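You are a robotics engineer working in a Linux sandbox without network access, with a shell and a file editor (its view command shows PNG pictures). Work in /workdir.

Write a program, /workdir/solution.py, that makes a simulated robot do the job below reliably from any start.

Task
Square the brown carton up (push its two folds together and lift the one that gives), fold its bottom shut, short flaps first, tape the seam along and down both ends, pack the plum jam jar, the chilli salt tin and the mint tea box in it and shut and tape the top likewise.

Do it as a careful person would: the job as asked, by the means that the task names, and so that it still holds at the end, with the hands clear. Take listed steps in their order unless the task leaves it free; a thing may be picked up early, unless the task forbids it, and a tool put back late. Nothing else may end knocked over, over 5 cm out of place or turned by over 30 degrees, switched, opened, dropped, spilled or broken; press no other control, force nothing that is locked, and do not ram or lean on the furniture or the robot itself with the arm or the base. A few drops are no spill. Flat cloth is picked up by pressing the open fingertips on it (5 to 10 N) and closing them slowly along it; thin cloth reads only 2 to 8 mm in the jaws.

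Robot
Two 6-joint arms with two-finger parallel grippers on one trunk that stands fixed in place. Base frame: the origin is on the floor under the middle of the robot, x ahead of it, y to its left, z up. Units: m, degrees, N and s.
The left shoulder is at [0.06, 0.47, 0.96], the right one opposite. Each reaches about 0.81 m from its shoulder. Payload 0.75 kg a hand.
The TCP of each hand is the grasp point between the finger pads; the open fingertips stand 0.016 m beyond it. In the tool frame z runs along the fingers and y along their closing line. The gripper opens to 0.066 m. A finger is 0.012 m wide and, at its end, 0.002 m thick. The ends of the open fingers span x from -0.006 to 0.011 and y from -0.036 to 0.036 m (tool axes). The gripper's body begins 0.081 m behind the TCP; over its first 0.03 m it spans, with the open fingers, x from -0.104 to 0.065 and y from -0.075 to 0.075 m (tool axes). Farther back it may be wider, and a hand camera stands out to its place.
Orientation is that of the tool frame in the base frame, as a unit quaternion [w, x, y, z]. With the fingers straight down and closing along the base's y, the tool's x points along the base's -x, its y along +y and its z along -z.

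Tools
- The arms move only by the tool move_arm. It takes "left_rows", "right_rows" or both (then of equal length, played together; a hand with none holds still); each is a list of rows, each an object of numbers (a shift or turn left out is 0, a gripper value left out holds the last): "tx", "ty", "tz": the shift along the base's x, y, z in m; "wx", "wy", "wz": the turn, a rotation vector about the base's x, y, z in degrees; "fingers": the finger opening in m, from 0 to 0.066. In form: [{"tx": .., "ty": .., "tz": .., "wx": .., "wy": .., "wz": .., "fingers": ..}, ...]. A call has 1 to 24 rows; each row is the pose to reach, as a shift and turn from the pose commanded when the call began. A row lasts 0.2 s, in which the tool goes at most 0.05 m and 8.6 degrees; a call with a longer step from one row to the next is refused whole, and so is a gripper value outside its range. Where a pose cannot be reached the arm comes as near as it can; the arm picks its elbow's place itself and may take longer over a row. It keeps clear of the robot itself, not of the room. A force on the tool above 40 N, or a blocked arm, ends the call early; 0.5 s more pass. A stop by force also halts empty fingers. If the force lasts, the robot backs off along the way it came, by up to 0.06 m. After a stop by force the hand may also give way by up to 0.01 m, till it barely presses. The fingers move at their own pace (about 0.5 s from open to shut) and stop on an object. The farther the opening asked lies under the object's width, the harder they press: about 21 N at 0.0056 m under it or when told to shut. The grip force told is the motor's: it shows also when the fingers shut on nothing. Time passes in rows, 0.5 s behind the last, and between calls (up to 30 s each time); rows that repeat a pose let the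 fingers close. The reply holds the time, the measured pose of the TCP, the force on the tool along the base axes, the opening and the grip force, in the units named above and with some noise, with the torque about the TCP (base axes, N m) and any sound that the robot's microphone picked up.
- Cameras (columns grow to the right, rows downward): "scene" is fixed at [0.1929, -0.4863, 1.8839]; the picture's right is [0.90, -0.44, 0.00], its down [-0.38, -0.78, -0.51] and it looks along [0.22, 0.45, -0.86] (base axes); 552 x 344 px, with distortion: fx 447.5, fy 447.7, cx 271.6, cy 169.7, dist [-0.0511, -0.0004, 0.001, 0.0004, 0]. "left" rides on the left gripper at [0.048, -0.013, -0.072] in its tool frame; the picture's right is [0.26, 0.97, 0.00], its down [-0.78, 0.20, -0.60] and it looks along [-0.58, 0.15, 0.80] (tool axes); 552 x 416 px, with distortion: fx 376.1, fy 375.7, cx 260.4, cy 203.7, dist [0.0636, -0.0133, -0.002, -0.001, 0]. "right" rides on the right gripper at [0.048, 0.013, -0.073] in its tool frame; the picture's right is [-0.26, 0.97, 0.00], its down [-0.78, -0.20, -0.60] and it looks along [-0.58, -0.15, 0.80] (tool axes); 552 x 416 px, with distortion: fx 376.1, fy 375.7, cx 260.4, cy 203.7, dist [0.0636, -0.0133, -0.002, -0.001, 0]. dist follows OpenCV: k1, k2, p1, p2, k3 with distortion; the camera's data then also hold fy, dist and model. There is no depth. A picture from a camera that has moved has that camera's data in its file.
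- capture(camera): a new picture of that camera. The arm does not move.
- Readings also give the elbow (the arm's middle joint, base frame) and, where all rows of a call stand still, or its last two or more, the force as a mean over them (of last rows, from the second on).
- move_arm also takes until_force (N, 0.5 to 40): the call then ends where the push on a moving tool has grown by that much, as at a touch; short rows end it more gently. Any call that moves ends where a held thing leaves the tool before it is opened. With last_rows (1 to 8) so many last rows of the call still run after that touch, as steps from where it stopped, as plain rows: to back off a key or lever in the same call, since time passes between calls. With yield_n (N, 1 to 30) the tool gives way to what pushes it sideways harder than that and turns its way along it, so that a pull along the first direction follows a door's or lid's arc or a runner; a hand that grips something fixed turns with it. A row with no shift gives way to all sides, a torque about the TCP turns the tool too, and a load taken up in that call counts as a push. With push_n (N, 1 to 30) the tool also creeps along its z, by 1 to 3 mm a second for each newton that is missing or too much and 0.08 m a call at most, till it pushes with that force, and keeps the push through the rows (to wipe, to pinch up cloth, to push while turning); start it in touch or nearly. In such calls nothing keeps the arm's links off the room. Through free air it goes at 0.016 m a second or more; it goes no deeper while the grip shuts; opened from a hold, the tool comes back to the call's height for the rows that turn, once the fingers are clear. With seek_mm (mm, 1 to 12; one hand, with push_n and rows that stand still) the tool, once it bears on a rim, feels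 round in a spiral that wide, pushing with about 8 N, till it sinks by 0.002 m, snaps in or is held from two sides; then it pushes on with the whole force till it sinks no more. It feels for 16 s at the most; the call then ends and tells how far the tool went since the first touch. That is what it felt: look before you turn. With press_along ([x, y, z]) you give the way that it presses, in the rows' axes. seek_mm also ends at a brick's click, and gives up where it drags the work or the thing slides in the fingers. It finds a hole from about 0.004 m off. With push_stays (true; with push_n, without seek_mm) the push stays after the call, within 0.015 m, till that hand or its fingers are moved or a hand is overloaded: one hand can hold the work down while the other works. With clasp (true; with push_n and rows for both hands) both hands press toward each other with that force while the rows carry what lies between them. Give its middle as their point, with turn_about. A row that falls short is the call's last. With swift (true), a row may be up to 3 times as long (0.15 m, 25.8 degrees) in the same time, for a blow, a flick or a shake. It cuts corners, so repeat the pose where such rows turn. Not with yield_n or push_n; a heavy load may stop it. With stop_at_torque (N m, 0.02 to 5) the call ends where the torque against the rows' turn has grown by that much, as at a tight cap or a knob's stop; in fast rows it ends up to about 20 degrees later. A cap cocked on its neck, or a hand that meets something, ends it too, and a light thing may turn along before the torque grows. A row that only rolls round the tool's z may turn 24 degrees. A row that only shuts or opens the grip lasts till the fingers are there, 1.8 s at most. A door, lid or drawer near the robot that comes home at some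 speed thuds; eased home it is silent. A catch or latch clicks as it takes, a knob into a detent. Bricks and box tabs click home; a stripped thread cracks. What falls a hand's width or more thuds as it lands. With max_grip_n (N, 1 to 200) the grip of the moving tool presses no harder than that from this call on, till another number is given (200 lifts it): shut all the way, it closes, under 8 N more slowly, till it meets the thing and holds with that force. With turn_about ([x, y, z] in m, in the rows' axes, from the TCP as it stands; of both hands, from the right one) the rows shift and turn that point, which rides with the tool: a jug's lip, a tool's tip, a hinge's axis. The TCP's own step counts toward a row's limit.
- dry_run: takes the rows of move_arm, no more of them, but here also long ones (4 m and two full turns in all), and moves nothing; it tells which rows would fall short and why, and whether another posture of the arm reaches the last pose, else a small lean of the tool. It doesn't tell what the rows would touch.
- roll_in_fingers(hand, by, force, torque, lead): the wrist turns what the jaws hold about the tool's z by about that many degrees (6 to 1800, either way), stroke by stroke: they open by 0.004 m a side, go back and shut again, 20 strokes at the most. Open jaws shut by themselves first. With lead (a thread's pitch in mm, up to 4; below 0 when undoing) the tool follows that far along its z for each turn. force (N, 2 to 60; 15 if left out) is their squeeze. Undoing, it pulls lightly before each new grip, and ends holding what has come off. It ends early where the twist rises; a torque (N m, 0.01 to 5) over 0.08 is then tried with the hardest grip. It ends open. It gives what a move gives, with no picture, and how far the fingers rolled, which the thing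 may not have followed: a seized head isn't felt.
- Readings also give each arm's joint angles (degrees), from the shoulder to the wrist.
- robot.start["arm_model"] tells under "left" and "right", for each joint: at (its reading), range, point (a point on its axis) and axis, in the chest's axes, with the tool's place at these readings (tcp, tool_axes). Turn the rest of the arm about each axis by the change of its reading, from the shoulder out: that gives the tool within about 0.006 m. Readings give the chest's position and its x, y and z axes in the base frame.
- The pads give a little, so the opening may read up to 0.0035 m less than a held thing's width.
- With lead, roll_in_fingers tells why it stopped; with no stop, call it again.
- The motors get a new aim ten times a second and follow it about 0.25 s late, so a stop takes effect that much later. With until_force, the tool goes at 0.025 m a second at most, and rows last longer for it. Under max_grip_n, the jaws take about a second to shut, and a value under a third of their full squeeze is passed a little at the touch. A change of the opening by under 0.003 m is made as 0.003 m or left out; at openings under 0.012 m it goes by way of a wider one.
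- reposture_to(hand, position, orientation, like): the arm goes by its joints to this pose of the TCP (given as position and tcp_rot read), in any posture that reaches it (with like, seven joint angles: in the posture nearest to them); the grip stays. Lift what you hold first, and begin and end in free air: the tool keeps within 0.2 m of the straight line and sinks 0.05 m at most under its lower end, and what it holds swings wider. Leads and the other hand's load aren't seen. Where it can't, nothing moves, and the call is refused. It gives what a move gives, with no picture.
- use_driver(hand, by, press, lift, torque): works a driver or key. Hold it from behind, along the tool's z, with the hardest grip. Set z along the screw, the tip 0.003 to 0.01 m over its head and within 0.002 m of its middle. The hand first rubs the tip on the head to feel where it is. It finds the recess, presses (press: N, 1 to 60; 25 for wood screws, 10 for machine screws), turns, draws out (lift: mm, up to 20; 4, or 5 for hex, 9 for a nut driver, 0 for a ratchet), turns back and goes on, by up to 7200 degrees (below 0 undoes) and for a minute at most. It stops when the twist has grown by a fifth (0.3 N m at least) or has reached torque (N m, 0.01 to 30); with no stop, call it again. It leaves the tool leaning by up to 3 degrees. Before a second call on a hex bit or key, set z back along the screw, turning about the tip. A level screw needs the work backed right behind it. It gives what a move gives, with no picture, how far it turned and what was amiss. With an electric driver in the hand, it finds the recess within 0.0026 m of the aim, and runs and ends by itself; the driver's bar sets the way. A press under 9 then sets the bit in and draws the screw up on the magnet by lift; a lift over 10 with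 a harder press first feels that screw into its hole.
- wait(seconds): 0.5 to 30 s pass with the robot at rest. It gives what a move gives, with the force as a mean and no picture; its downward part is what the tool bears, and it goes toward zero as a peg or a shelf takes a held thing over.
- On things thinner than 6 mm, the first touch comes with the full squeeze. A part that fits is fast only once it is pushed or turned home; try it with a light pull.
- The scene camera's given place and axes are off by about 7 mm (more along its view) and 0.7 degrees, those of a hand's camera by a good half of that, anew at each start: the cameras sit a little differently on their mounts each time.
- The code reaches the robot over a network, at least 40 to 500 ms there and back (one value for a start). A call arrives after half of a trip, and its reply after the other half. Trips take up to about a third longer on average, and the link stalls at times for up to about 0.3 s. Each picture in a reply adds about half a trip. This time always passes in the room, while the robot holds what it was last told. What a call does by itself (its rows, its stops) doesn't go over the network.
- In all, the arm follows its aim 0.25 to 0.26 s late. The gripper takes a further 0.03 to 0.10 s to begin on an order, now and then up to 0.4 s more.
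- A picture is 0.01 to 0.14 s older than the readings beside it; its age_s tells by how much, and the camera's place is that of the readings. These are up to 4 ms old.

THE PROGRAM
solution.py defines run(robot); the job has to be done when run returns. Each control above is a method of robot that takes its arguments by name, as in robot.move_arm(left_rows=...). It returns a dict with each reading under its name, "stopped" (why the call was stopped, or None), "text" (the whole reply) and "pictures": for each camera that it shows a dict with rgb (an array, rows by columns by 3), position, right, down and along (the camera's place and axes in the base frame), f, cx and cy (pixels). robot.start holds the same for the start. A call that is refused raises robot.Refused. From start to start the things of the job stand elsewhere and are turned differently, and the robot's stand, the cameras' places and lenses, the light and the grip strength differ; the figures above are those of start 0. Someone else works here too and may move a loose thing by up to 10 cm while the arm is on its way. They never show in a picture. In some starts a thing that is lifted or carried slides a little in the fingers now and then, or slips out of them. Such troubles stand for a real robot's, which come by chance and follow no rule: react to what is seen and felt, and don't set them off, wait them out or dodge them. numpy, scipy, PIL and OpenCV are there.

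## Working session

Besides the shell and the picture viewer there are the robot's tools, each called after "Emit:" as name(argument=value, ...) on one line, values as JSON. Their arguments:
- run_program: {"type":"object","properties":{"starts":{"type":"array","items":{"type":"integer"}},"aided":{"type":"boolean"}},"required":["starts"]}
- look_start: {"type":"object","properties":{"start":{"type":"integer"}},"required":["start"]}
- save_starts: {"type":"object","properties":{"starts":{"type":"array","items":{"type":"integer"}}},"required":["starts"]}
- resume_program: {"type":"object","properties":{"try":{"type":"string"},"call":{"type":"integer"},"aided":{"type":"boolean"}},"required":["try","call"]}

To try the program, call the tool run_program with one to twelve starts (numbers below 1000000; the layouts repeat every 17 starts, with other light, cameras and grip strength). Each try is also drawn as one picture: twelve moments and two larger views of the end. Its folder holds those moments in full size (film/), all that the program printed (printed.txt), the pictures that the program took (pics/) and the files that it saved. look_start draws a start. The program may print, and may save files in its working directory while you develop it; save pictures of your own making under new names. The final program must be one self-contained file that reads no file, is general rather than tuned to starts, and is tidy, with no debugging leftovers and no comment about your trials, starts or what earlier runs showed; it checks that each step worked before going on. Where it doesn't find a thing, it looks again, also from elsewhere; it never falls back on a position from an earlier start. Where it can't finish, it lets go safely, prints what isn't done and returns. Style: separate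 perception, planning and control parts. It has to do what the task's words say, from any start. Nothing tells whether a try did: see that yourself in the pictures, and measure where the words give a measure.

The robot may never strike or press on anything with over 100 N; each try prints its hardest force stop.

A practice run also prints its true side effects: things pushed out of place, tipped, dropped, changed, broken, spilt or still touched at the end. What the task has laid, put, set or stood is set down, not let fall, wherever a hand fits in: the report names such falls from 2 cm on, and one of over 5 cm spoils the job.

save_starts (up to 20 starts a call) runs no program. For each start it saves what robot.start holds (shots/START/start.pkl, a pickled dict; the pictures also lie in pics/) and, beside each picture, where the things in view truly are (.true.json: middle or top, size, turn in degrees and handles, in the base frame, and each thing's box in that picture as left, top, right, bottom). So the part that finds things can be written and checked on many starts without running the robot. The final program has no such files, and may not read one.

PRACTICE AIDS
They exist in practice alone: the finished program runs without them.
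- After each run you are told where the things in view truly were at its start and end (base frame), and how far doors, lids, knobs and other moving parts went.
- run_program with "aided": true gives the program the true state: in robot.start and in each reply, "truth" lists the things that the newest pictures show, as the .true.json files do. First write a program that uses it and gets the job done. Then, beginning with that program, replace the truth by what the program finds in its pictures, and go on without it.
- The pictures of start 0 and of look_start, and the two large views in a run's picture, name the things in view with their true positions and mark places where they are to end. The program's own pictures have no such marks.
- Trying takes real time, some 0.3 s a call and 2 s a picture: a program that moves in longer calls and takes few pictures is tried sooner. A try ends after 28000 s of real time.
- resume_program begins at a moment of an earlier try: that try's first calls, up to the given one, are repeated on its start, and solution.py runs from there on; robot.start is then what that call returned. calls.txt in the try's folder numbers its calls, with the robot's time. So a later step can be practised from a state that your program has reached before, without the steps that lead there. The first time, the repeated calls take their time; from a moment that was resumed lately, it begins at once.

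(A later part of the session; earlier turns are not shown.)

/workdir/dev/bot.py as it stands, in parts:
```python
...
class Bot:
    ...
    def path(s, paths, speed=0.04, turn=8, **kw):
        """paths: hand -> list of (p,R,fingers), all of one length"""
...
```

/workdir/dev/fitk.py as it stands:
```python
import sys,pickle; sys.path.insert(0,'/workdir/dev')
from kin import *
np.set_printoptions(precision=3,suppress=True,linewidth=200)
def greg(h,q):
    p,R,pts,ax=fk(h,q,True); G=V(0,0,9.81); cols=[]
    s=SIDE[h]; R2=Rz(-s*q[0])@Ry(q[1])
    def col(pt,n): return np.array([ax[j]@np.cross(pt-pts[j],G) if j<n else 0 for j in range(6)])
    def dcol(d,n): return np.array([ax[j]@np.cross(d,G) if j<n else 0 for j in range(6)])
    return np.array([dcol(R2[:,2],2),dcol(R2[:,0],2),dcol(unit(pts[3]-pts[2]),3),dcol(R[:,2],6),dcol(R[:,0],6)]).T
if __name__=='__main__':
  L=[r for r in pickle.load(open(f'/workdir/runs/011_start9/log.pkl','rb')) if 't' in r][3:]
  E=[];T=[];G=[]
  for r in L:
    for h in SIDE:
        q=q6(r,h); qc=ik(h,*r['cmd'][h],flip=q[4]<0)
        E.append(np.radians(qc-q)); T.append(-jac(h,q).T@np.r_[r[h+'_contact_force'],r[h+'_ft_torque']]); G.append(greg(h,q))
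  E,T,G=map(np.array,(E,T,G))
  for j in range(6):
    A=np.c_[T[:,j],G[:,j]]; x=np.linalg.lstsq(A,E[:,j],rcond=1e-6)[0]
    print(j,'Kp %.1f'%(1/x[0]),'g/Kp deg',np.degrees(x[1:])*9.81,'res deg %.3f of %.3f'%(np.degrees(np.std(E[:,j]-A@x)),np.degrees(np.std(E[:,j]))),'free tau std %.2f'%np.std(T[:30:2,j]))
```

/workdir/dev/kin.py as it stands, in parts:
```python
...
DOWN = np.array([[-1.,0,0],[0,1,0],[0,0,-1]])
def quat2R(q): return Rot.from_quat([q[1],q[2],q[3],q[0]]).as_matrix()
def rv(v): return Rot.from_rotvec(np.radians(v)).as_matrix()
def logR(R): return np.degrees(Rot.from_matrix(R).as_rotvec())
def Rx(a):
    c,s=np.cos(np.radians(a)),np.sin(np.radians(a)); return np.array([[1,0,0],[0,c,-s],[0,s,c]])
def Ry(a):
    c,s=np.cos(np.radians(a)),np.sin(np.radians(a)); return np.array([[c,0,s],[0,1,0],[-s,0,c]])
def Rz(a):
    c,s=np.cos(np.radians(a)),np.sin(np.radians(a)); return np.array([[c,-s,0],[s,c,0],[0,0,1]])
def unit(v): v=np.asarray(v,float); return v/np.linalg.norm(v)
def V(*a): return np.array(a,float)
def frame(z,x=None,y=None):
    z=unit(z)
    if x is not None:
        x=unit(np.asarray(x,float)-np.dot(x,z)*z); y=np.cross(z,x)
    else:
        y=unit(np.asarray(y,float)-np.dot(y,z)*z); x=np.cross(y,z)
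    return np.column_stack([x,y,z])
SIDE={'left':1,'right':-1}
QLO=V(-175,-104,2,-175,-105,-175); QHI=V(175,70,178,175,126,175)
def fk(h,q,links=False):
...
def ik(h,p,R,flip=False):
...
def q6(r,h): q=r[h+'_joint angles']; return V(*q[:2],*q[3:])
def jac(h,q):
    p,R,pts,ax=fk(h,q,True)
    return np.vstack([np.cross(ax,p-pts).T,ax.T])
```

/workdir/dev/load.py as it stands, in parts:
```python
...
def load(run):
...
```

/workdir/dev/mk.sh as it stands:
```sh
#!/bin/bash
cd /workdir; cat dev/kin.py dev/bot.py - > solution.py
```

```bash
cd /workdir; cat > dev/fit3.py <<'EOF'
exec(open('/workdir/dev/load.py').read())
sys.path.insert(0,'/workdir/dev')
from fitk import greg
L=[r for r in pickle.load(open(f'/workdir/runs/011_start9/log.pkl','rb')) if 't' in r][2:]
DQ={'left':V(0.43,0.39,-0.44,-2.41,0.92,-4.7),'right':V(-1.9,0.11,0.43,-2.66,1.56,0.34)}
E=[];G=[];D=[]
for a,r in zip(L,L[1:]):
    for h in SIDE:
        q=q6(r,h); qc=ik(h,*r['cmd'][h]); p,R=fk(h,q+DQ[h]); t=p+.016*R[:,2]
        if np.allclose(a['cmd'][h][0],r['cmd'][h][0]): continue
        if t[2]>.8: E.append(qc-q); G.append(greg(h,q)/9.81); D.append(np.tanh((q-q6(a,h))/1))
        elif r[h+'_contact_force'][2]>2.5 : print(h[0],t,'cmd z %.4f'%r['cmd'][h][0][2],r[h+'_contact_force'],r[h+'_ft_torque'],np.round(qc-q,1))
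E,G,D=map(np.array,(E,G,D))
for j in range(6):
    A=np.c_[D[:,j],G[:,j]]; x=np.linalg.lstsq(A,E[:,j],rcond=1e-6)[0]
    print(j,x,'res deg %.3f of %.3f'%(np.std(E[:,j]-A@x),np.std(E[:,j])))
EOF
python3 dev/fit3.py
```

```text
l [0.415 0.069 0.751] cmd z 0.7770 [-3.7, 3.2, 4.5] [0.06, 0.08, 0.02] [ 0.2 -0.5 -0.5  0.  -0.5 -0. ]
l [0.415 0.068 0.751] cmd z 0.7740 [-3.5, 5.9, 8.2] [0.07, 0.11, -0.03] [ 0.2 -0.2 -0.4 -0.  -0.7 -0. ]
l [0.416 0.067 0.751] cmd z 0.7710 [-4.1, 5.1, 10.0] [0.08, 0.17, -0.04] [ 0.2  0.1 -0.4 -0.1 -0.7 -0. ]
l [0.416 0.066 0.751] cmd z 0.7680 [-4.7, 6.6, 12.8] [0.11, 0.2, -0.04] [ 0.2  0.4 -0.3 -0.1 -1.  -0.1]
l [0.417 0.065 0.751] cmd z 0.7650 [-5.4, 7.5, 17.6] [0.08, 0.27, -0.07] [ 0.2  0.6 -0.2 -0.3 -1.  -0. ]
l [0.421 0.063 0.752] cmd z 0.7650 [-6.2, 6.2, 16.7] [-0.01, 0.23, -0.17] [ 0.1  0.6  0.  -0.6 -1.1  0.7]
l [0.42  0.061 0.752] cmd z 0.7650 [1.9, -0.3, 9.0] [-0.09, -0.07, 0.08] [ 0.3  0.3  0.5  0.1  0.4 -0.5]
l [0.421 0.062 0.752] cmd z 0.7650 [1.2, -0.3, 12.1] [-0.03, 0.17, -0.09] [-0.1  0.1  0.9 -0.2 -0.2  0.1]
l [0.421 0.062 0.752] cmd z 0.7650 [-5.9, 5.9, 14.7] [-0.04, 0.14, -0.1] [ 0.5  0.8 -0.4 -0.1 -0.2  0.3]
l [0.351 0.06  0.757] cmd z 0.7751 [-1.9, 3.9, 8.8] [0.07, 0.06, -0.02] [-0.2 -0.  -0.2  0.4 -0.1 -0.5]
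l [0.352 0.06  0.757] cmd z 0.7721 [-2.0, 4.0, 10.8] [0.1, 0.05, -0.03] [-0.1  0.3 -0.2  0.4 -0.2 -0.5]
l [0.352 0.058 0.757] cmd z 0.7691 [-4.4, 5.8, 17.1] [0.06, 0.11, -0.01] [-0.1  0.7 -0.3  0.  -0.4 -0.3]
l [0.355 0.057 0.757] cmd z 0.7691 [-5.1, 5.1, 15.5] [0.04, 0.11, -0.14] [-0.2  0.5  0.1  0.5 -0.8 -0.3]
l [0.353 0.058 0.757] cmd z 0.7691 [-0.2, -1.7, 8.4] [-0.06, -0.04, 0.09] [ 0.1  0.3  0.2 -0.6  0.3 -0.2]
l [0.354 0.058 0.757] cmd z 0.7691 [0.1, -1.3, 11.5] [-0.01, 0.05, -0.07] [-0.1 -0.1  0.8 -0.4 -0.8  0.3]
l [0.355 0.057 0.757] cmd z 0.7691 [-5.4, 7.6, 16.5] [0.05, 0.06, -0.03] [ 0.5  0.5 -0.2 -0.5 -0.8  0.5]
r [ 0.432 -0.028  0.75 ] cmd z 0.7770 [-1.9, -1.8, 3.2] [-0.09, 0.03, 0.01] [ 0.2 -0.4 -0.1  0.2 -0.4 -0.5]
r [ 0.433 -0.027  0.75 ] cmd z 0.7740 [-2.9, -5.0, 8.1] [-0.09, 0.08, 0.0] [ 0.2 -0.1 -0.1  0.1 -0.5 -0.4]
r [ 0.433 -0.026  0.75 ] cmd z 0.7710 [-3.6, -4.9, 10.5] [-0.13, 0.12, 0.04] [ 0.2  0.1 -0.   0.  -0.6 -0.5]
r [ 0.434 -0.026  0.75 ] cmd z 0.7680 [-3.4, -7.2, 11.9] [-0.08, 0.11, -0.02] [ 0.3  0.4 -0.   0.  -0.8 -0.5]
r [ 0.435 -0.025  0.75 ] cmd z 0.7650 [-4.8, -6.6, 16.1] [-0.11, 0.15, 0.07] [ 0.3  0.6  0.1 -0.1 -0.7 -0.4]
r [ 0.436 -0.023  0.749] cmd z 0.7650 [-5.8, -7.5, 15.3] [-0.02, 0.08, -0.04] [-0.   0.9 -0.8 -0.4  0.3 -0.2]
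r [ 0.436 -0.022  0.749] cmd z 0.7650 [1.2, -1.4, 13.4] [-0.02, 0.11, 0.17] [ 0.6  0.2  0.6 -0.5  0.1  0.6]
r [ 0.436 -0.021  0.75 ] cmd z 0.7650 [-4.9, -7.7, 15.2] [-0.06, 0.09, -0.01] [ 0.3  0.9 -0.7 -0.   0.2 -0.4]
r [ 0.436 -0.021  0.75 ] cmd z 0.7650 [2.3, 3.3, 11.7] [0.0, 0.11, -0.02] [-0.1  0.1  0.9 -0.1  0.2 -0.5]
r [ 0.361 -0.076  0.755] cmd z 0.7751 [-1.1, -1.4, 5.2] [-0.05, 0.06, 0.03] [-0.2 -0.2  0.   0.6 -0.2 -0.6]
r [ 0.362 -0.075  0.755] cmd z 0.7721 [-2.4, -4.5, 10.8] [-0.07, 0.09, 0.03] [-0.1  0.1 -0.   0.4 -0.4 -0.6]
r [ 0.362 -0.074  0.755] cmd z 0.7691 [-3.8, -5.1, 15.4] [-0.07, 0.11, 0.0] [-0.1  0.5 -0.1  0.2 -0.6 -0.5]
r [ 0.362 -0.073  0.754] cmd z 0.7691 [-4.9, -5.8, 15.6] [-0.11, 0.08, -0.08] [-0.5  0.5 -0.4 -0.5 -0.4  0. ]
r [ 0.364 -0.072  0.755] cmd z 0.7691 [0.1, -1.9, 12.2] [-0.07, 0.06, 0.13] [ 0.3 -0.1  0.8  0.  -0.8  0.3]
r [ 0.364 -0.072  0.754] cmd z 0.7691 [-4.3, -8.1, 14.5] [-0.1, 0.04, 0.01] [ 0.2  0.6 -0.6 -1.  -0.   0.8]
r [ 0.364 -0.072  0.755] cmd z 0.7691 [1.4, 2.9, 9.6] [0.03, 0.02, 0.01] [-0.5 -0.1  0.7 -0.7 -0.   0.2]
0 [0.205 0.    0.    0.    0.    0.   ] res deg 0.195 of 0.270
1 [ 0.755  1.128  0.125  0.525  0.235 -0.039] res deg 0.149 of 0.644
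2 [ 0.416  0.     0.     0.531  0.007 -0.062] res deg 0.337 of 0.540
3 [ 0.228  0.     0.     0.     0.641 -0.071] res deg 0.215 of 0.390
4 [ 0.14  -0.     0.     0.     0.334 -0.037] res deg 0.259 of 0.304
5 [0.362 0.    0.    0.    0.    0.046] res deg 0.245 of 0.427
```

```bash
cd /workdir; cat > dev/bot.py <<'EOF'
import os, sys, time, pickle
np.set_printoptions(precision=4,suppress=True,linewidth=200)
FRIC=V(.2,.7,.4,.2,.14,.33); KP=V(100,265,227,25,50,12)
def sag(h,q):
    p,R,pts,ax=fk(h,q,True); R2=Rz(-SIDE[h]*q[0])@Ry(q[1]); fore=unit(pts[3]-pts[2])
    lever=np.array([0*p,1.13*R2[:,2]+.12*R2[:,0]+.52*fore+.2*R[:,2],.53*fore+.1*R[:,2],.64*R[:,2]-.06*R[:,0],.33*R[:,2]-.04*R[:,0],0*p])
    return (ax*np.cross(lever,V(0,0,1))).sum(1)
def ik_near(h,p,R,q0):
    best=None
    for flip in (False,True):
        q=ik(h,p,R,flip)
        if q is None: return None
        q[[3,5]]+=360*np.round((q0-q)[[3,5]]/360)
        if best is None or np.abs(q-q0).sum()<np.abs(best-q0).sum(): best=q
    return best
def tip(p,R): return np.asarray(p)-0.016*R[:,2]
class Unreach(Exception): pass
class Bot:
    def __init__(s, robot, dq=None, state=None):
        s.r=robot; s.last=robot.start; s.log=[]; s.truth={}
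        s.dq=dq or {h:np.zeros(6) for h in SIDE}; s.cmd={}; s.q={}; s.dir={}; s.bias={}; s.load={h:(0,V(0,0,0)) for h in SIDE}
        for h in SIDE:
            q=q6(s.last,h); s.cmd[h]=fk(h,q+sag(h,q)); s.q[h]=q+s.dq[h]; s.dir[h]=np.zeros(6); s.bias[h]=np.zeros(6)
        if state:
            L=pickle.load(open(f'/workdir/runs/{state}/log.pkl','rb'))
            k=min(range(len(L)),key=lambda i:abs(L[i].get('t',-9)-s.last['t'])); s.__dict__.update(L[k]['state'])
            for r in L[:k+1]:
                for t in r.get('truth') or []: s.truth[t['name']]=t
        s.keep(robot.start)
    def keep(s,r):
        for t in r.get('truth') or []: s.truth[t['name']]=t
        s.log.append({k:v for k,v in r.items() if k!='pictures'}|{'cmd':dict(s.cmd),'state':{k:dict(getattr(s,k)) for k in ('cmd','q','dir','bias','dq','load')},'pics':{c:{a:b for a,b in p.items() if a!='rgb'} for c,p in r.get('pictures',{}).items()}})
    def save(s): pickle.dump(s.log,open('log.pkl','wb'))
    def qt(s,h): return q6(s.last,h)+s.dq[h]
    def pose(s,h):
        q=q6(s.last,h); p,R=fk(h,q+s.dq[h]); p0,R0=fk(h,q)
        return p-p0+s.last[h+'_position'],R
    def tipp(s,h): p,R=s.pose(h); return p+.016*R[:,2]
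    def goal(s,h): return fk(h,s.q[h])
    def force(s,h): return np.array(s.last[h+'_contact_force'])
    def cap(s,c='scene'):
        r=s.r.capture(camera=c); s.keep(r); return r['pictures'][c]
    def aim(s,h,q,d,F=None):
        w,c=s.load[h]; p,R=fk(h,q); f=V(0,0,w); W=np.r_[f,np.cross(R@c,f)]
        if F is not None: W[:3]+=F
        return fk(h,q-s.dq[h]+sag(h,q)+FRIC*d+s.bias[h]+np.degrees(jac(h,q).T@W/KP))
    def path(s, paths, speed=0.035, turn=7, F={}, **kw):
        """paths: hand -> list of (p,R,fingers), all of one length; F: force to exert at the end"""
        cur={h:s.goal(h) for h in paths}; rows={h:[] for h in paths}; Q=dict(s.q); D=dict(s.dir)
        for k in range(len(next(iter(paths.values())))):
            n=1; S={}
            for h in paths:
                p,R,f=paths[h][k]; p0,R0=cur[h]
                p=p0 if p is None else np.asarray(p,float); R=R0 if R is None else R
                w=logR(R@R0.T); S[h]=(p0,R0,p-p0,w,f); cur[h]=(p,R)
                n=max(n,int(np.ceil(np.linalg.norm(p-p0)/speed)),int(np.ceil(np.linalg.norm(w)/turn)))
            for h,(p0,R0,d,w,f) in S.items():
                for i in range(1,n+1):
                    q=ik_near(h,p0+d*i/n,rv(w*i/n)@R0,Q[h])
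                    if q is None or (q-s.dq[h]<QLO).any() or (q-s.dq[h]>QHI).any(): raise Unreach(f'{h} {p0+d*i/n} {q}')
                    D[h]=np.clip(D[h]+(q-Q[h])/.15,-1,1); Q[h]=q
                    rows[h].append((*s.aim(h,q,D[h],F.get(h)),f,q,D[h]))
        return s.play(rows,**kw)
    def play(s,rows,**kw):
        out={h:[] for h in rows}; prev={h:s.cmd[h] for h in rows}
        for k in range(len(next(iter(rows.values())))):
            n=max(int(np.ceil(max(np.linalg.norm(rows[h][k][0]-prev[h][0])/.048,np.linalg.norm(logR(rows[h][k][1]@prev[h][1].T))/8.3,.1))) for h in rows)
            for h in rows:
                p,R,*rest=rows[h][k]; p0,R0=prev[h]; w=logR(R@R0.T)
                out[h]+=[(p0+(p-p0)*i/n,rv(w*i/n)@R0,*rest) for i in range(1,n+1)]; prev[h]=(p,R)
        rows=out; N=len(next(iter(rows.values()))); i=0
        while i<N:
            j=min(N,i+24)
            for h in rows:
                while any(np.linalg.norm(logR(r[1]@s.cmd[h][1].T))>170 for r in rows[h][i:j]): j-=1
            a={}
            for h in rows:
                p0,R0=s.cmd[h]; a[h+'_rows']=[]
                for p,R,f,*_ in rows[h][i:j]:
                    row=dict(zip(['tx','ty','tz','wx','wy','wz'],map(float,np.r_[p-p0,logR(R@R0.T)])))
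                    if f is not None: row['fingers']=float(f)
                    a[h+'_rows'].append(row)
            s.last=s.r.move_arm(**a,**kw)
            for h in rows: r=rows[h][j-1]; s.cmd[h]=r[:2]; s.q[h]=r[3]; s.dir[h]=r[4]
            odd=[l[:170] for l in s.last['text'].split('\n') if not l.startswith(('left_','right_','chest','t:','left joints','right joints','stops so'))]
            if odd: print('   !',s.last['t'],odd)
            if s.last['stopped']:
                for h in rows: s.cmd[h]=(V(*s.last[h+'_position']),quat2R(s.last[h+'_tcp_rot'])); s.q[h]=s.qt(h)
            s.keep(s.last)
            if s.last['stopped']: break
            i=j
        return s.last
    def settle(s,*hands,tol=.0015,n=3):
        for _ in range(n):
            rows={}
            for h in hands:
                if np.linalg.norm(s.pose(h)[0]-s.goal(h)[0])<tol: continue
                e=s.q[h]-s.qt(h); big=np.abs(e)>.06; back=big&(e*s.dir[h]<0)
                s.dir[h]=np.where(big,np.sign(e),s.dir[h]); s.bias[h]=s.bias[h]+np.where(big,e,0)*.8
                rows[h]=[(*s.aim(h,s.q[h],s.dir[h]),None,s.q[h],s.dir[h])]
            if not rows: break
            s.play(rows)
    def go(s,h,p=None,R=None,f=None,**kw): return s.path({h:[(p,R,f)]},**kw)
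    def by(s,h,d,f=None,**kw): return s.go(h,s.goal(h)[0]+d,None,f,**kw)
    def go2(s,l,r,**kw): return s.path({'left':[l],'right':[r]},**kw)
    def wait(s,t): s.last=s.r.wait(seconds=t); s.keep(s.last); return s.last
    def place(s,h,p,R,flip=False,q=None):
        q=ik(h,p,R,flip) if q is None else q
        s.bias[h]=np.zeros(6); d=np.sign(q-s.q[h]); p,R=s.aim(h,q,d); x,y,z,w=Rot.from_matrix(R).as_quat()
        s.last=s.r.reposture_to(hand=h,position=[float(a) for a in p],orientation=[float(w),float(x),float(y),float(z)],like=[float(a) for a in np.insert(q,2,0)])
        s.cmd[h]=(p,R); s.q[h]=q; s.dir[h]=d; s.keep(s.last); return s.last
    def show(s,tag,*hands,c=None):
        o=f"{tag} t={s.last['t']:.0f}"
        for h in hands:
            o+=f" | {h[0]} tip{np.round(s.tipp(h),3)} e{np.round((s.pose(h)[0]-s.goal(h)[0])*1e3).astype(int)} F{np.round(s.force(h)).astype(int)}"
        print(o,'' if c is None else s.carton(c))
    def carton(s,flaps=False):
        T={t['name']:t for t in s.log[-1].get('truth') or []}
        c=T.get('brown carton',{})
        w=[t['now'] if 'back' not in n else round(180-t['now'],1) for n,t in T.items() if n.endswith('wall')]
        o=f"C{c.get('centre')} yaw {c.get('yaw')} tilt {c.get('tilt')} wall {w[:1]}"
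        if flaps: o+=' '+' '.join(''.join(w[0] for w in n.split()[2:4])+':%.0f'%t['now'] for n,t in sorted(T.items()) if 'flap' in n)
        return o
DQ9={'left':V(0.43,0.39,-0.44,-2.41,0.92,-4.7),'right':V(-1.9,0.11,0.43,-2.66,1.56,0.34)}
def guarded(f):
    def run(robot):
        S={}
        try: f(robot,S)
        except Exception:
            import traceback; print(traceback.format_exc()[-700:])
        if 'b' in S: S['b'].save()
    return run
EOF
dev/mk.sh <<'EOF'
@guarded
def run(robot,S):
    b=S['b']=Bot(robot,DQ9); L,R='left','right'
    X=.4145; yr=-.187; xe=X-.1195
    RL=Ry(-22)@frame([0,0,-1],x=[0,1,0]); RR=Rx(30)@DOWN
    b.place(L,V(.28,.12,.86),RL); b.place(R,V(X-.02,-.2,.87),RR)
    b.go2((tip(V(xe-.012,.07,.765),RL),RL,0),(tip(V(X-.02,yr-.01,.765),RR),RR,0)); b.show('pre',L,R); b.settle(L,R); b.show('settled',L,R)
    b.go2((tip(V(xe-.012,.07,.7455),RL),RL,0),(tip(V(X-.02,yr-.01,.739),RR),RR,0),speed=.006); b.show('low',L,R)
    b.by(L,V(.014,0,0),speed=.004); b.show('in',L,c=0)
    b.by(L,V(0,0,-.003),F={L:V(0,0,-12)}); b.show('pin',L,c=1); b.cap(L)
    b.by(R,V(0,.012,0),speed=.004); b.show('under',R,c=0)
    y0=yr+.002
    def arc(a):
        Rr=Rx(30+min(a,25))@DOWN
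        return (tip(V(X-.02,y0+.003+.15*(1-np.cos(np.radians(a))),.741+.15*np.sin(np.radians(a))),Rr),Rr,0)
    a=0
    for top in (10,20,30,45,0):
        b.path({R:[arc(k) for k in np.linspace(a,top,6)[1:]]},speed=.008); a=top; b.show('a%d'%a,R,c=1)
EOF
```

```text
(no output)
```

Emit:
run_program(starts=[9], aided=true)

```text
start 9: the program ran to its end; ended at 27 s after 16 calls; force stops 0; side effects: none; picture: runs/012_start9/film.png
truly, at the start (base frame, m): brown carton middle [0.415, 0.07, 0.742], turned -90.0 degrees; plum jam jar middle [0.583, -0.303, 0.775], turned 97.0 degrees; brown carton inside top [0.372, 0.07, 0.818], turned -90.0 degrees; chilli salt tin middle [0.494, -0.313, 0.77], turned 97.0 degrees; mint tea box middle [0.404, -0.324, 0.777], turned 97.0 degrees; brown carton left bottom flap middle [0.332, 0.1, 0.748], turned to 0.0 degrees (shut 90.0, open 0.0); brown carton front bottom flap middle [0.328, 0.07, 0.742], turned to 0.0 degrees (shut 90.0, open 0.0); brown carton left wall middle [0.415, 0.1, 0.748], turned to 2.0 degrees (shut 90.0, open 0.0); pantry tray middle [0.494, -0.313, 0.746], turned 97.0 degrees; brown carton right wall middle [0.414, -0.11, 0.744], turned to 2.0 degrees (shut 90.0, open 0.0); brown carton left top flap middle [0.497, 0.1, 0.748], turned to 0.0 degrees (shut 90.0, open 0.0); brown carton front top flap middle [0.501, 0.07, 0.742], turned to 0.0 degrees (shut 90.0, open 0.0); brown carton back wall middle [0.414, -0.08, 0.751], turned to 178.0 degrees (shut 90.0, open 0.0); brown carton back bottom flap middle [0.328, -0.08, 0.751], turned to 0.0 degrees (shut 90.0, open 0.0); brown carton back top flap middle [0.501, -0.08, 0.751], turned to 0.0 degrees (shut 90.0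, open 0.0); red tape gun middle [0.456, 0.35, 0.769], turned 0.0 degrees
truly, at the end (base frame, m): plum jam jar middle [0.583, -0.303, 0.775], turned 97.0 degrees; brown carton inside top [0.372, 0.07, 0.818], turned -90.0 degrees; chilli salt tin middle [0.494, -0.313, 0.77], turned 97.0 degrees; brown carton front bottom flap middle [0.328, 0.07, 0.742], turned to 0.0 degrees (shut 90.0, open 0.0); brown carton left bottom flap middle [0.332, 0.1, 0.748], turned to 0.0 degrees (shut 90.0, open 0.0); brown carton right wall middle [0.414, -0.11, 0.744], turned to 2.0 degrees (shut 90.0, open 0.0); brown carton right bottom flap middle [0.332, -0.11, 0.744], turned to -0.0 degrees (shut 90.0, open 0.0); brown carton back wall middle [0.414, -0.08, 0.751], turned to 178.0 degrees (shut 90.0, open 0.0); brown carton back bottom flap middle [0.328, -0.08, 0.751], turned to 0.0 degrees (shut 90.0, open 0.0); brown carton left wall middle [0.415, 0.1, 0.748], turned to 2.0 degrees (shut 90.0, open 0.0); brown carton back top flap middle [0.501, -0.08, 0.751], turned to 0.0 degrees (shut 90.0, open 0.0); pantry tray middle [0.494, -0.313, 0.746], turned 97.0 degrees; brown carton left top flap middle [0.497, 0.1, 0.748], turned to 0.0 degrees (shut 90.0, open 0.0); brown carton front top flap middle [0.501, 0.07, 0.742], turned to 0.0 degrees (shut 90.0, open 0.0); red tape gun middle [0.456, 0.35, 0.769], turned 0.0 degrees; tea towel middle [0.534, -0.551, 0.752], its own corners [[0.391, -0.412, 0.741], [0.41, -0.655, 0.741], [0.662, -0.678, 0.741], [0.659, -0.445, 0.741]], 48% lying open
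truly, parts that move: brown carton left bottom flap turns from 90 (shut) to 0 (open) degrees: 0 at the start, 0 to 0 on the way, 0 at the end; brown carton front bottom flap turns from 90 (shut) to 0 (open) degrees: 0 at the start, 0 to 0 on the way, 0 at the end; brown carton left wall turns from 90 (shut) to 0 (open) degrees: 2 at the start, 2 to 2 on the way, 2 at the end; brown carton right wall turns from 90 (shut) to 0 (open) degrees: 2 at the start, 2 to 2 on the way, 2 at the end; brown carton left top flap turns from 90 (shut) to 0 (open) degrees: 0 at the start, 0 to 0 on the way, 0 at the end; brown carton front top flap turns from 90 (shut) to 0 (open) degrees: 0 at the start, 0 to 0 on the way, 0 at the end; brown carton back wall turns from 90 (shut) to 0 (open) degrees: 178 at the start, 178 to 178 on the way, 178 at the end; brown carton back bottom flap turns from 90 (shut) to 0 (open) degrees: 0 at the start, 0 to 0 on the way, 0 at the end
   ! 5.3 ["left hand out of reach, approached as far as the arm can: row 3 (row 3: the arm would meet the robot's body; short by 0.004 m and 0.0 degrees)"]
pre t=5 | l tip[0.285 0.073 0.769] e[2 3 4] F[-1  3  1] | r tip[ 0.393 -0.197  0.764] e[-2  0 -1] F[1 1 1] 
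   ! 6.4 ["left hand out of reach, approached as far as the arm can: row 1 (row 1: the arm would meet the robot's body; short by 0.005 m and 1.0 degrees)"]
   ! 7.5 ["left hand out of reach, approached as far as the arm can: row 1 (row 1: the arm would meet the robot's body; short by 0.004 m and 0.0 degrees)"]
   ! 8.7 ["left hand out of reach, approached as far as the arm can: row 1 (row 1: the arm would meet the robot's body; short by 0.004 m and 0.0 degrees)"]
settled t=9 | l tip[0.285 0.072 0.768] e[2 2 3] F[-2  3  2] | r tip[ 0.394 -0.196  0.764] e[ 0  1 -1] F[-3 -1  1] 
   ! 9.8 ["left hand out of reach, approached as far as the arm can: row 1 (row 1: the arm would meet the robot's body; short by 0.004 m and 0.0 degrees)"]
low t=10 | l tip[0.285 0.072 0.769] e[ 2  2 23] F[-1  2  1] | r tip[ 0.395 -0.197  0.76 ] e[ 1  0 21] F[-1 -1  1] 
in t=12 | l tip[0.296 0.071 0.768] e[-1  1 22] F[-1  3  1] C[0.415, 0.07, 0.742] yaw -90.0 tilt 0 wall [2.0]
pin t=13 | l tip[0.293 0.075 0.756] e[-3  5 13] F[ 0 -1  1] C[0.415, 0.07, 0.742] yaw -90.0 tilt 0 wall [2.0] bb:0 bt:0 fb:0 ft:0 lb:0 lt:0
under t=15 | r tip[ 0.396 -0.187  0.76 ] e[ 1 -2 21] F[-2 -1  2] CNone yaw None tilt None wall [2.0]
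a10 t=17 | r tip[ 0.395 -0.179  0.789] e[ 1  0 22] F[ 2  1 -2] CNone yaw None tilt None wall [2.0] bb:0 bt:0 fb:0 ft:0 lb:0 lt:0
a20 t=19 | r tip[ 0.395 -0.173  0.814] e[ 1  0 22] F[ 2  1 -2] CNone yaw None tilt None wall [2.0] bb:0 bt:0 fb:0 ft:0 lb:0 lt:0
a30 t=21 | r tip[ 0.396 -0.163  0.838] e[ 1 -1 21] F[ 0  1 -3] CNone yaw None tilt None wall [2.0] bb:0 bt:0 fb:0 ft:0 lb:0 lt:0
a45 t=23 | r tip[ 0.396 -0.139  0.869] e[ 1 -1 22] F[ 0 -1 -3] CNone yaw None tilt None wall [2.0] bb:0 bt:0 fb:0 ft:0 lb:0 lt:0
a0 t=27 | r tip[ 0.396 -0.182  0.762] e[ 2  0 21] F[-2 -2  2] CNone yaw None tilt None wall [2.0] bb:0 bt:0 fb:0 ft:0 lb:0 lt:0
```

```bash
cd /workdir; ls; ls dev runs; cat dev/kin.py; cat dev/bot.py; cat dev/mk.sh
```

```text
dev
pics
runs
shots
solution.py
start0
tmp
dev:
ba.py
base0.py
bot.py
cal1.py
cal2.py
fit3.py
fitk.py
kin.py
load.py
mk.sh
mont.py
vis.py

runs:
002_start1
003_start0
004_start0
005_start3
006_start3
007_start3
008_start3
009_start3
010_start3
011_start9
012_start9
import numpy as np
from scipy.spatial.transform import Rotation as Rot
DOWN = np.array([[-1.,0,0],[0,1,0],[0,0,-1]])
def quat2R(q): return Rot.from_quat([q[1],q[2],q[3],q[0]]).as_matrix()
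def rv(v): return Rot.from_rotvec(np.radians(v)).as_matrix()
def logR(R): return np.degrees(Rot.from_matrix(R).as_rotvec())
def Rx(a):
    c,s=np.cos(np.radians(a)),np.sin(np.radians(a)); return np.array([[1,0,0],[0,c,-s],[0,s,c]])
def Ry(a):
    c,s=np.cos(np.radians(a)),np.sin(np.radians(a)); return np.array([[c,0,s],[0,1,0],[-s,0,c]])
def Rz(a):
    c,s=np.cos(np.radians(a)),np.sin(np.radians(a)); return np.array([[c,-s,0],[s,c,0],[0,0,1]])
def unit(v): v=np.asarray(v,float); return v/np.linalg.norm(v)
def V(*a): return np.array(a,float)
def frame(z,x=None,y=None):
    z=unit(z)
    if x is not None:
        x=unit(np.asarray(x,float)-np.dot(x,z)*z); y=np.cross(z,x)
    else:
        y=unit(np.asarray(y,float)-np.dot(y,z)*z); x=np.cross(y,z)
    return np.column_stack([x,y,z])
SIDE={'left':1,'right':-1}
QLO=V(-175,-104,2,-175,-105,-175); QHI=V(175,70,178,175,126,175)
def fk(h,q,links=False):
    s=SIDE[h]; p=V(0.06,0.47*s,0.96); pts=[p]; ax=[V(0,0,-s)]
    R=Rz(-s*q[0]); ax.append(R[:,1]); pts.append(p)
    R=R@Ry(q[1]); p=p+R@V(0.06,0,0.3); pts.append(p); ax.append(R[:,1])
    R=R@Ry(q[2]); p=p+R@V(0,0,0.3); pts.append(p); ax.append(-s*R[:,2])
    R=R@Rz(-s*q[3]); pts.append(p); ax.append(R[:,1])
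    R=R@Ry(q[4]); pts.append(p); ax.append(-s*R[:,2])
    R=R@Rz(-s*q[5]); p=p+R@V(0,0,0.1997)
    return (p,R,np.array(pts),np.array(ax)) if links else (p,R)
def ik(h,p,R,flip=False):
    s=SIDE[h]; w=np.asarray(p)-0.1997*R[:,2]-V(0.06,0.47*s,0.96)
    a=np.degrees(np.arctan2(w[1],w[0])); r=np.hypot(w[0],w[1]); d=np.linalg.norm(w); L1=np.hypot(.06,.3); L2=.3
    c=(d*d-L1*L1-L2*L2)/(2*L1*L2)
    if abs(c)>1: return None
    e=np.degrees(np.arccos(c)); off=np.degrees(np.arctan2(.06,.3))
    q2=np.degrees(np.arctan2(r,w[2])-np.arctan2(L2*np.sin(np.radians(e)),L1+L2*c))-off; q3=e+off
    M=(Rz(a)@Ry(q2+q3)).T@R
    b=np.degrees(np.arccos(np.clip(M[2,2],-1,1))); al=np.degrees(np.arctan2(M[1,2],M[0,2])); ga=np.degrees(np.arctan2(M[2,1],-M[2,0]))
    if flip: b=-b; al=(al+360)%360-180; ga=(ga+360)%360-180
    return V(-s*a,q2,q3,-s*al,b,-s*ga)
def q6(r,h): q=r[h+'_joint angles']; return V(*q[:2],*q[3:])
def jac(h,q):
    p,R,pts,ax=fk(h,q,True)
    return np.vstack([np.cross(ax,p-pts).T,ax.T])
import os, sys, time, pickle
np.set_printoptions(precision=4,suppress=True,linewidth=200)
FRIC=V(.2,.7,.4,.2,.14,.33); KP=V(100,265,227,25,50,12)
def sag(h,q):
    p,R,pts,ax=fk(h,q,True); R2=Rz(-SIDE[h]*q[0])@Ry(q[1]); fore=unit(pts[3]-pts[2])
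    lever=np.array([0*p,1.13*R2[:,2]+.12*R2[:,0]+.52*fore+.2*R[:,2],.53*fore+.1*R[:,2],.64*R[:,2]-.06*R[:,0],.33*R[:,2]-.04*R[:,0],0*p])
    return (ax*np.cross(lever,V(0,0,1))).sum(1)
def ik_near(h,p,R,q0):
    best=None
    for flip in (False,True):
        q=ik(h,p,R,flip)
        if q is None: return None
        q[[3,5]]+=360*np.round((q0-q)[[3,5]]/360)
        if best is None or np.abs(q-q0).sum()<np.abs(best-q0).sum(): best=q
    return best
def tip(p,R): return np.asarray(p)-0.016*R[:,2]
class Unreach(Exception): pass
class Bot:
    def __init__(s, robot, dq=None, state=None):
        s.r=robot; s.last=robot.start; s.log=[]; s.truth={}
        s.dq=dq or {h:np.zeros(6) for h in SIDE}; s.cmd={}; s.q={}; s.dir={}; s.bias={}; s.load={h:(0,V(0,0,0)) for h in SIDE}
        for h in SIDE:
            q=q6(s.last,h); s.cmd[h]=fk(h,q+sag(h,q)); s.q[h]=q+s.dq[h]; s.dir[h]=np.zeros(6); s.bias[h]=np.zeros(6)
        if state:
            L=pickle.load(open(f'/workdir/runs/{state}/log.pkl','rb'))
            k=min(range(len(L)),key=lambda i:abs(L[i].get('t',-9)-s.last['t'])); s.__dict__.update(L[k]['state'])
            for r in L[:k+1]:
                for t in r.get('truth') or []: s.truth[t['name']]=t
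        s.keep(robot.start)
    def keep(s,r):
        for t in r.get('truth') or []: s.truth[t['name']]=t
        s.log.append({k:v for k,v in r.items() if k!='pictures'}|{'cmd':dict(s.cmd),'state':{k:dict(getattr(s,k)) for k in ('cmd','q','dir','bias','dq','load')},'pics':{c:{a:b for a,b in p.items() if a!='rgb'} for c,p in r.get('pictures',{}).items()}})
    def save(s): pickle.dump(s.log,open('log.pkl','wb'))
    def qt(s,h): return q6(s.last,h)+s.dq[h]
    def pose(s,h):
        q=q6(s.last,h); p,R=fk(h,q+s.dq[h]); p0,R0=fk(h,q)
        return p-p0+s.last[h+'_position'],R
    def tipp(s,h): p,R=s.pose(h); return p+.016*R[:,2]
    def goal(s,h): return fk(h,s.q[h])
    def force(s,h): return np.array(s.last[h+'_contact_force'])
    def cap(s,c='scene'):
        r=s.r.capture(camera=c); s.keep(r); return r['pictures'][c]
    def aim(s,h,q,d,F=None):
        w,c=s.load[h]; p,R=fk(h,q); f=V(0,0,w); W=np.r_[f,np.cross(R@c,f)]
        if F is not None: W[:3]+=F
        return fk(h,q-s.dq[h]+sag(h,q)+FRIC*d+s.bias[h]+np.degrees(jac(h,q).T@W/KP))
    def path(s, paths, speed=0.035, turn=7, F={}, **kw):
        """paths: hand -> list of (p,R,fingers), all of one length; F: force to exert at the end"""
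        cur={h:s.goal(h) for h in paths}; rows={h:[] for h in paths}; Q=dict(s.q); D=dict(s.dir)
        for k in range(len(next(iter(paths.values())))):
            n=1; S={}
            for h in paths:
                p,R,f=paths[h][k]; p0,R0=cur[h]
                p=p0 if p is None else np.asarray(p,float); R=R0 if R is None else R
                w=logR(R@R0.T); S[h]=(p0,R0,p-p0,w,f); cur[h]=(p,R)
                n=max(n,int(np.ceil(np.linalg.norm(p-p0)/speed)),int(np.ceil(np.linalg.norm(w)/turn)))
            for h,(p0,R0,d,w,f) in S.items():
                for i in range(1,n+1):
                    q=ik_near(h,p0+d*i/n,rv(w*i/n)@R0,Q[h])
                    if q is None or (q-s.dq[h]<QLO).any() or (q-s.dq[h]>QHI).any(): raise Unreach(f'{h} {p0+d*i/n} {q}')
                    D[h]=np.clip(D[h]+(q-Q[h])/.15,-1,1); Q[h]=q
                    rows[h].append((*s.aim(h,q,D[h],F.get(h)),f,q,D[h]))
        return s.play(rows,**kw)
    def play(s,rows,**kw):
        out={h:[] for h in rows}; prev={h:s.cmd[h] for h in rows}
        for k in range(len(next(iter(rows.values())))):
            n=max(int(np.ceil(max(np.linalg.norm(rows[h][k][0]-prev[h][0])/.048,np.linalg.norm(logR(rows[h][k][1]@prev[h][1].T))/8.3,.1))) for h in rows)
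            for h in rows:
                p,R,*rest=rows[h][k]; p0,R0=prev[h]; w=logR(R@R0.T)
                out[h]+=[(p0+(p-p0)*i/n,rv(w*i/n)@R0,*rest) for i in range(1,n+1)]; prev[h]=(p,R)
        rows=out; N=len(next(iter(rows.values()))); i=0
        while i<N:
            j=min(N,i+24)
            for h in rows:
                while any(np.linalg.norm(logR(r[1]@s.cmd[h][1].T))>170 for r in rows[h][i:j]): j-=1
            a={}
            for h in rows:
                p0,R0=s.cmd[h]; a[h+'_rows']=[]
                for p,R,f,*_ in rows[h][i:j]:
                    row=dict(zip(['tx','ty','tz','wx','wy','wz'],map(float,np.r_[p-p0,logR(R@R0.T)])))
                    if f is not None: row['fingers']=float(f)
                    a[h+'_rows'].append(row)
            s.last=s.r.move_arm(**a,**kw)
            for h in rows: r=rows[h][j-1]; s.cmd[h]=r[:2]; s.q[h]=r[3]; s.dir[h]=r[4]
            odd=[l[:170] for l in s.last['text'].split('\n') if not l.startswith(('left_','right_','chest','t:','left joints','right joints','stops so'))]
            if odd: print('   !',s.last['t'],odd)
            if s.last['stopped']:
                for h in rows: s.cmd[h]=(V(*s.last[h+'_position']),quat2R(s.last[h+'_tcp_rot'])); s.q[h]=s.qt(h)
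            s.keep(s.last)
            if s.last['stopped']: break
            i=j
        return s.last
    def settle(s,*hands,tol=.0015,n=3):
        for _ in range(n):
            rows={}
            for h in hands:
                if np.linalg.norm(s.pose(h)[0]-s.goal(h)[0])<tol: continue
                e=s.q[h]-s.qt(h); big=np.abs(e)>.06; back=big&(e*s.dir[h]<0)
                s.dir[h]=np.where(big,np.sign(e),s.dir[h]); s.bias[h]=s.bias[h]+np.where(big,e,0)*.8
                rows[h]=[(*s.aim(h,s.q[h],s.dir[h]),None,s.q[h],s.dir[h])]
            if not rows: break
            s.play(rows)
    def go(s,h,p=None,R=None,f=None,**kw): return s.path({h:[(p,R,f)]},**kw)
    def by(s,h,d,f=None,**kw): return s.go(h,s.goal(h)[0]+d,None,f,**kw)
    def go2(s,l,r,**kw): return s.path({'left':[l],'right':[r]},**kw)
    def wait(s,t): s.last=s.r.wait(seconds=t); s.keep(s.last); return s.last
    def place(s,h,p,R,flip=False,q=None):
        q=ik(h,p,R,flip) if q is None else q
        s.bias[h]=np.zeros(6); d=np.sign(q-s.q[h]); p,R=s.aim(h,q,d); x,y,z,w=Rot.from_matrix(R).as_quat()
        s.last=s.r.reposture_to(hand=h,position=[float(a) for a in p],orientation=[float(w),float(x),float(y),float(z)],like=[float(a) for a in np.insert(q,2,0)])
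        s.cmd[h]=(p,R); s.q[h]=q; s.dir[h]=d; s.keep(s.last); return s.last
    def show(s,tag,*hands,c=None):
        o=f"{tag} t={s.last['t']:.0f}"
        for h in hands:
            o+=f" | {h[0]} tip{np.round(s.tipp(h),3)} e{np.round((s.pose(h)[0]-s.goal(h)[0])*1e3).astype(int)} F{np.round(s.force(h)).astype(int)}"
        print(o,'' if c is None else s.carton(c))
    def carton(s,flaps=False):
        T={t['name']:t for t in s.log[-1].get('truth') or []}
        c=T.get('brown carton',{})
        w=[t['now'] if 'back' not in n else round(180-t['now'],1) for n,t in T.items() if n.endswith('wall')]
        o=f"C{c.get('centre')} yaw {c.get('yaw')} tilt {c.get('tilt')} wall {w[:1]}"
        if flaps: o+=' '+' '.join(''.join(w[0] for w in n.split()[2:4])+':%.0f'%t['now'] for n,t in sorted(T.items()) if 'flap' in n)
        return o
DQ9={'left':V(0.43,0.39,-0.44,-2.41,0.92,-4.7),'right':V(-1.9,0.11,0.43,-2.66,1.56,0.34)}
def guarded(f):
    def run(robot):
        S={}
        try: f(robot,S)
        except Exception:
            import traceback; print(traceback.format_exc()[-700:])
        if 'b' in S: S['b'].save()
    return run
#!/bin/bash
cd /workdir; cat dev/kin.py dev/bot.py - > solution.py
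```

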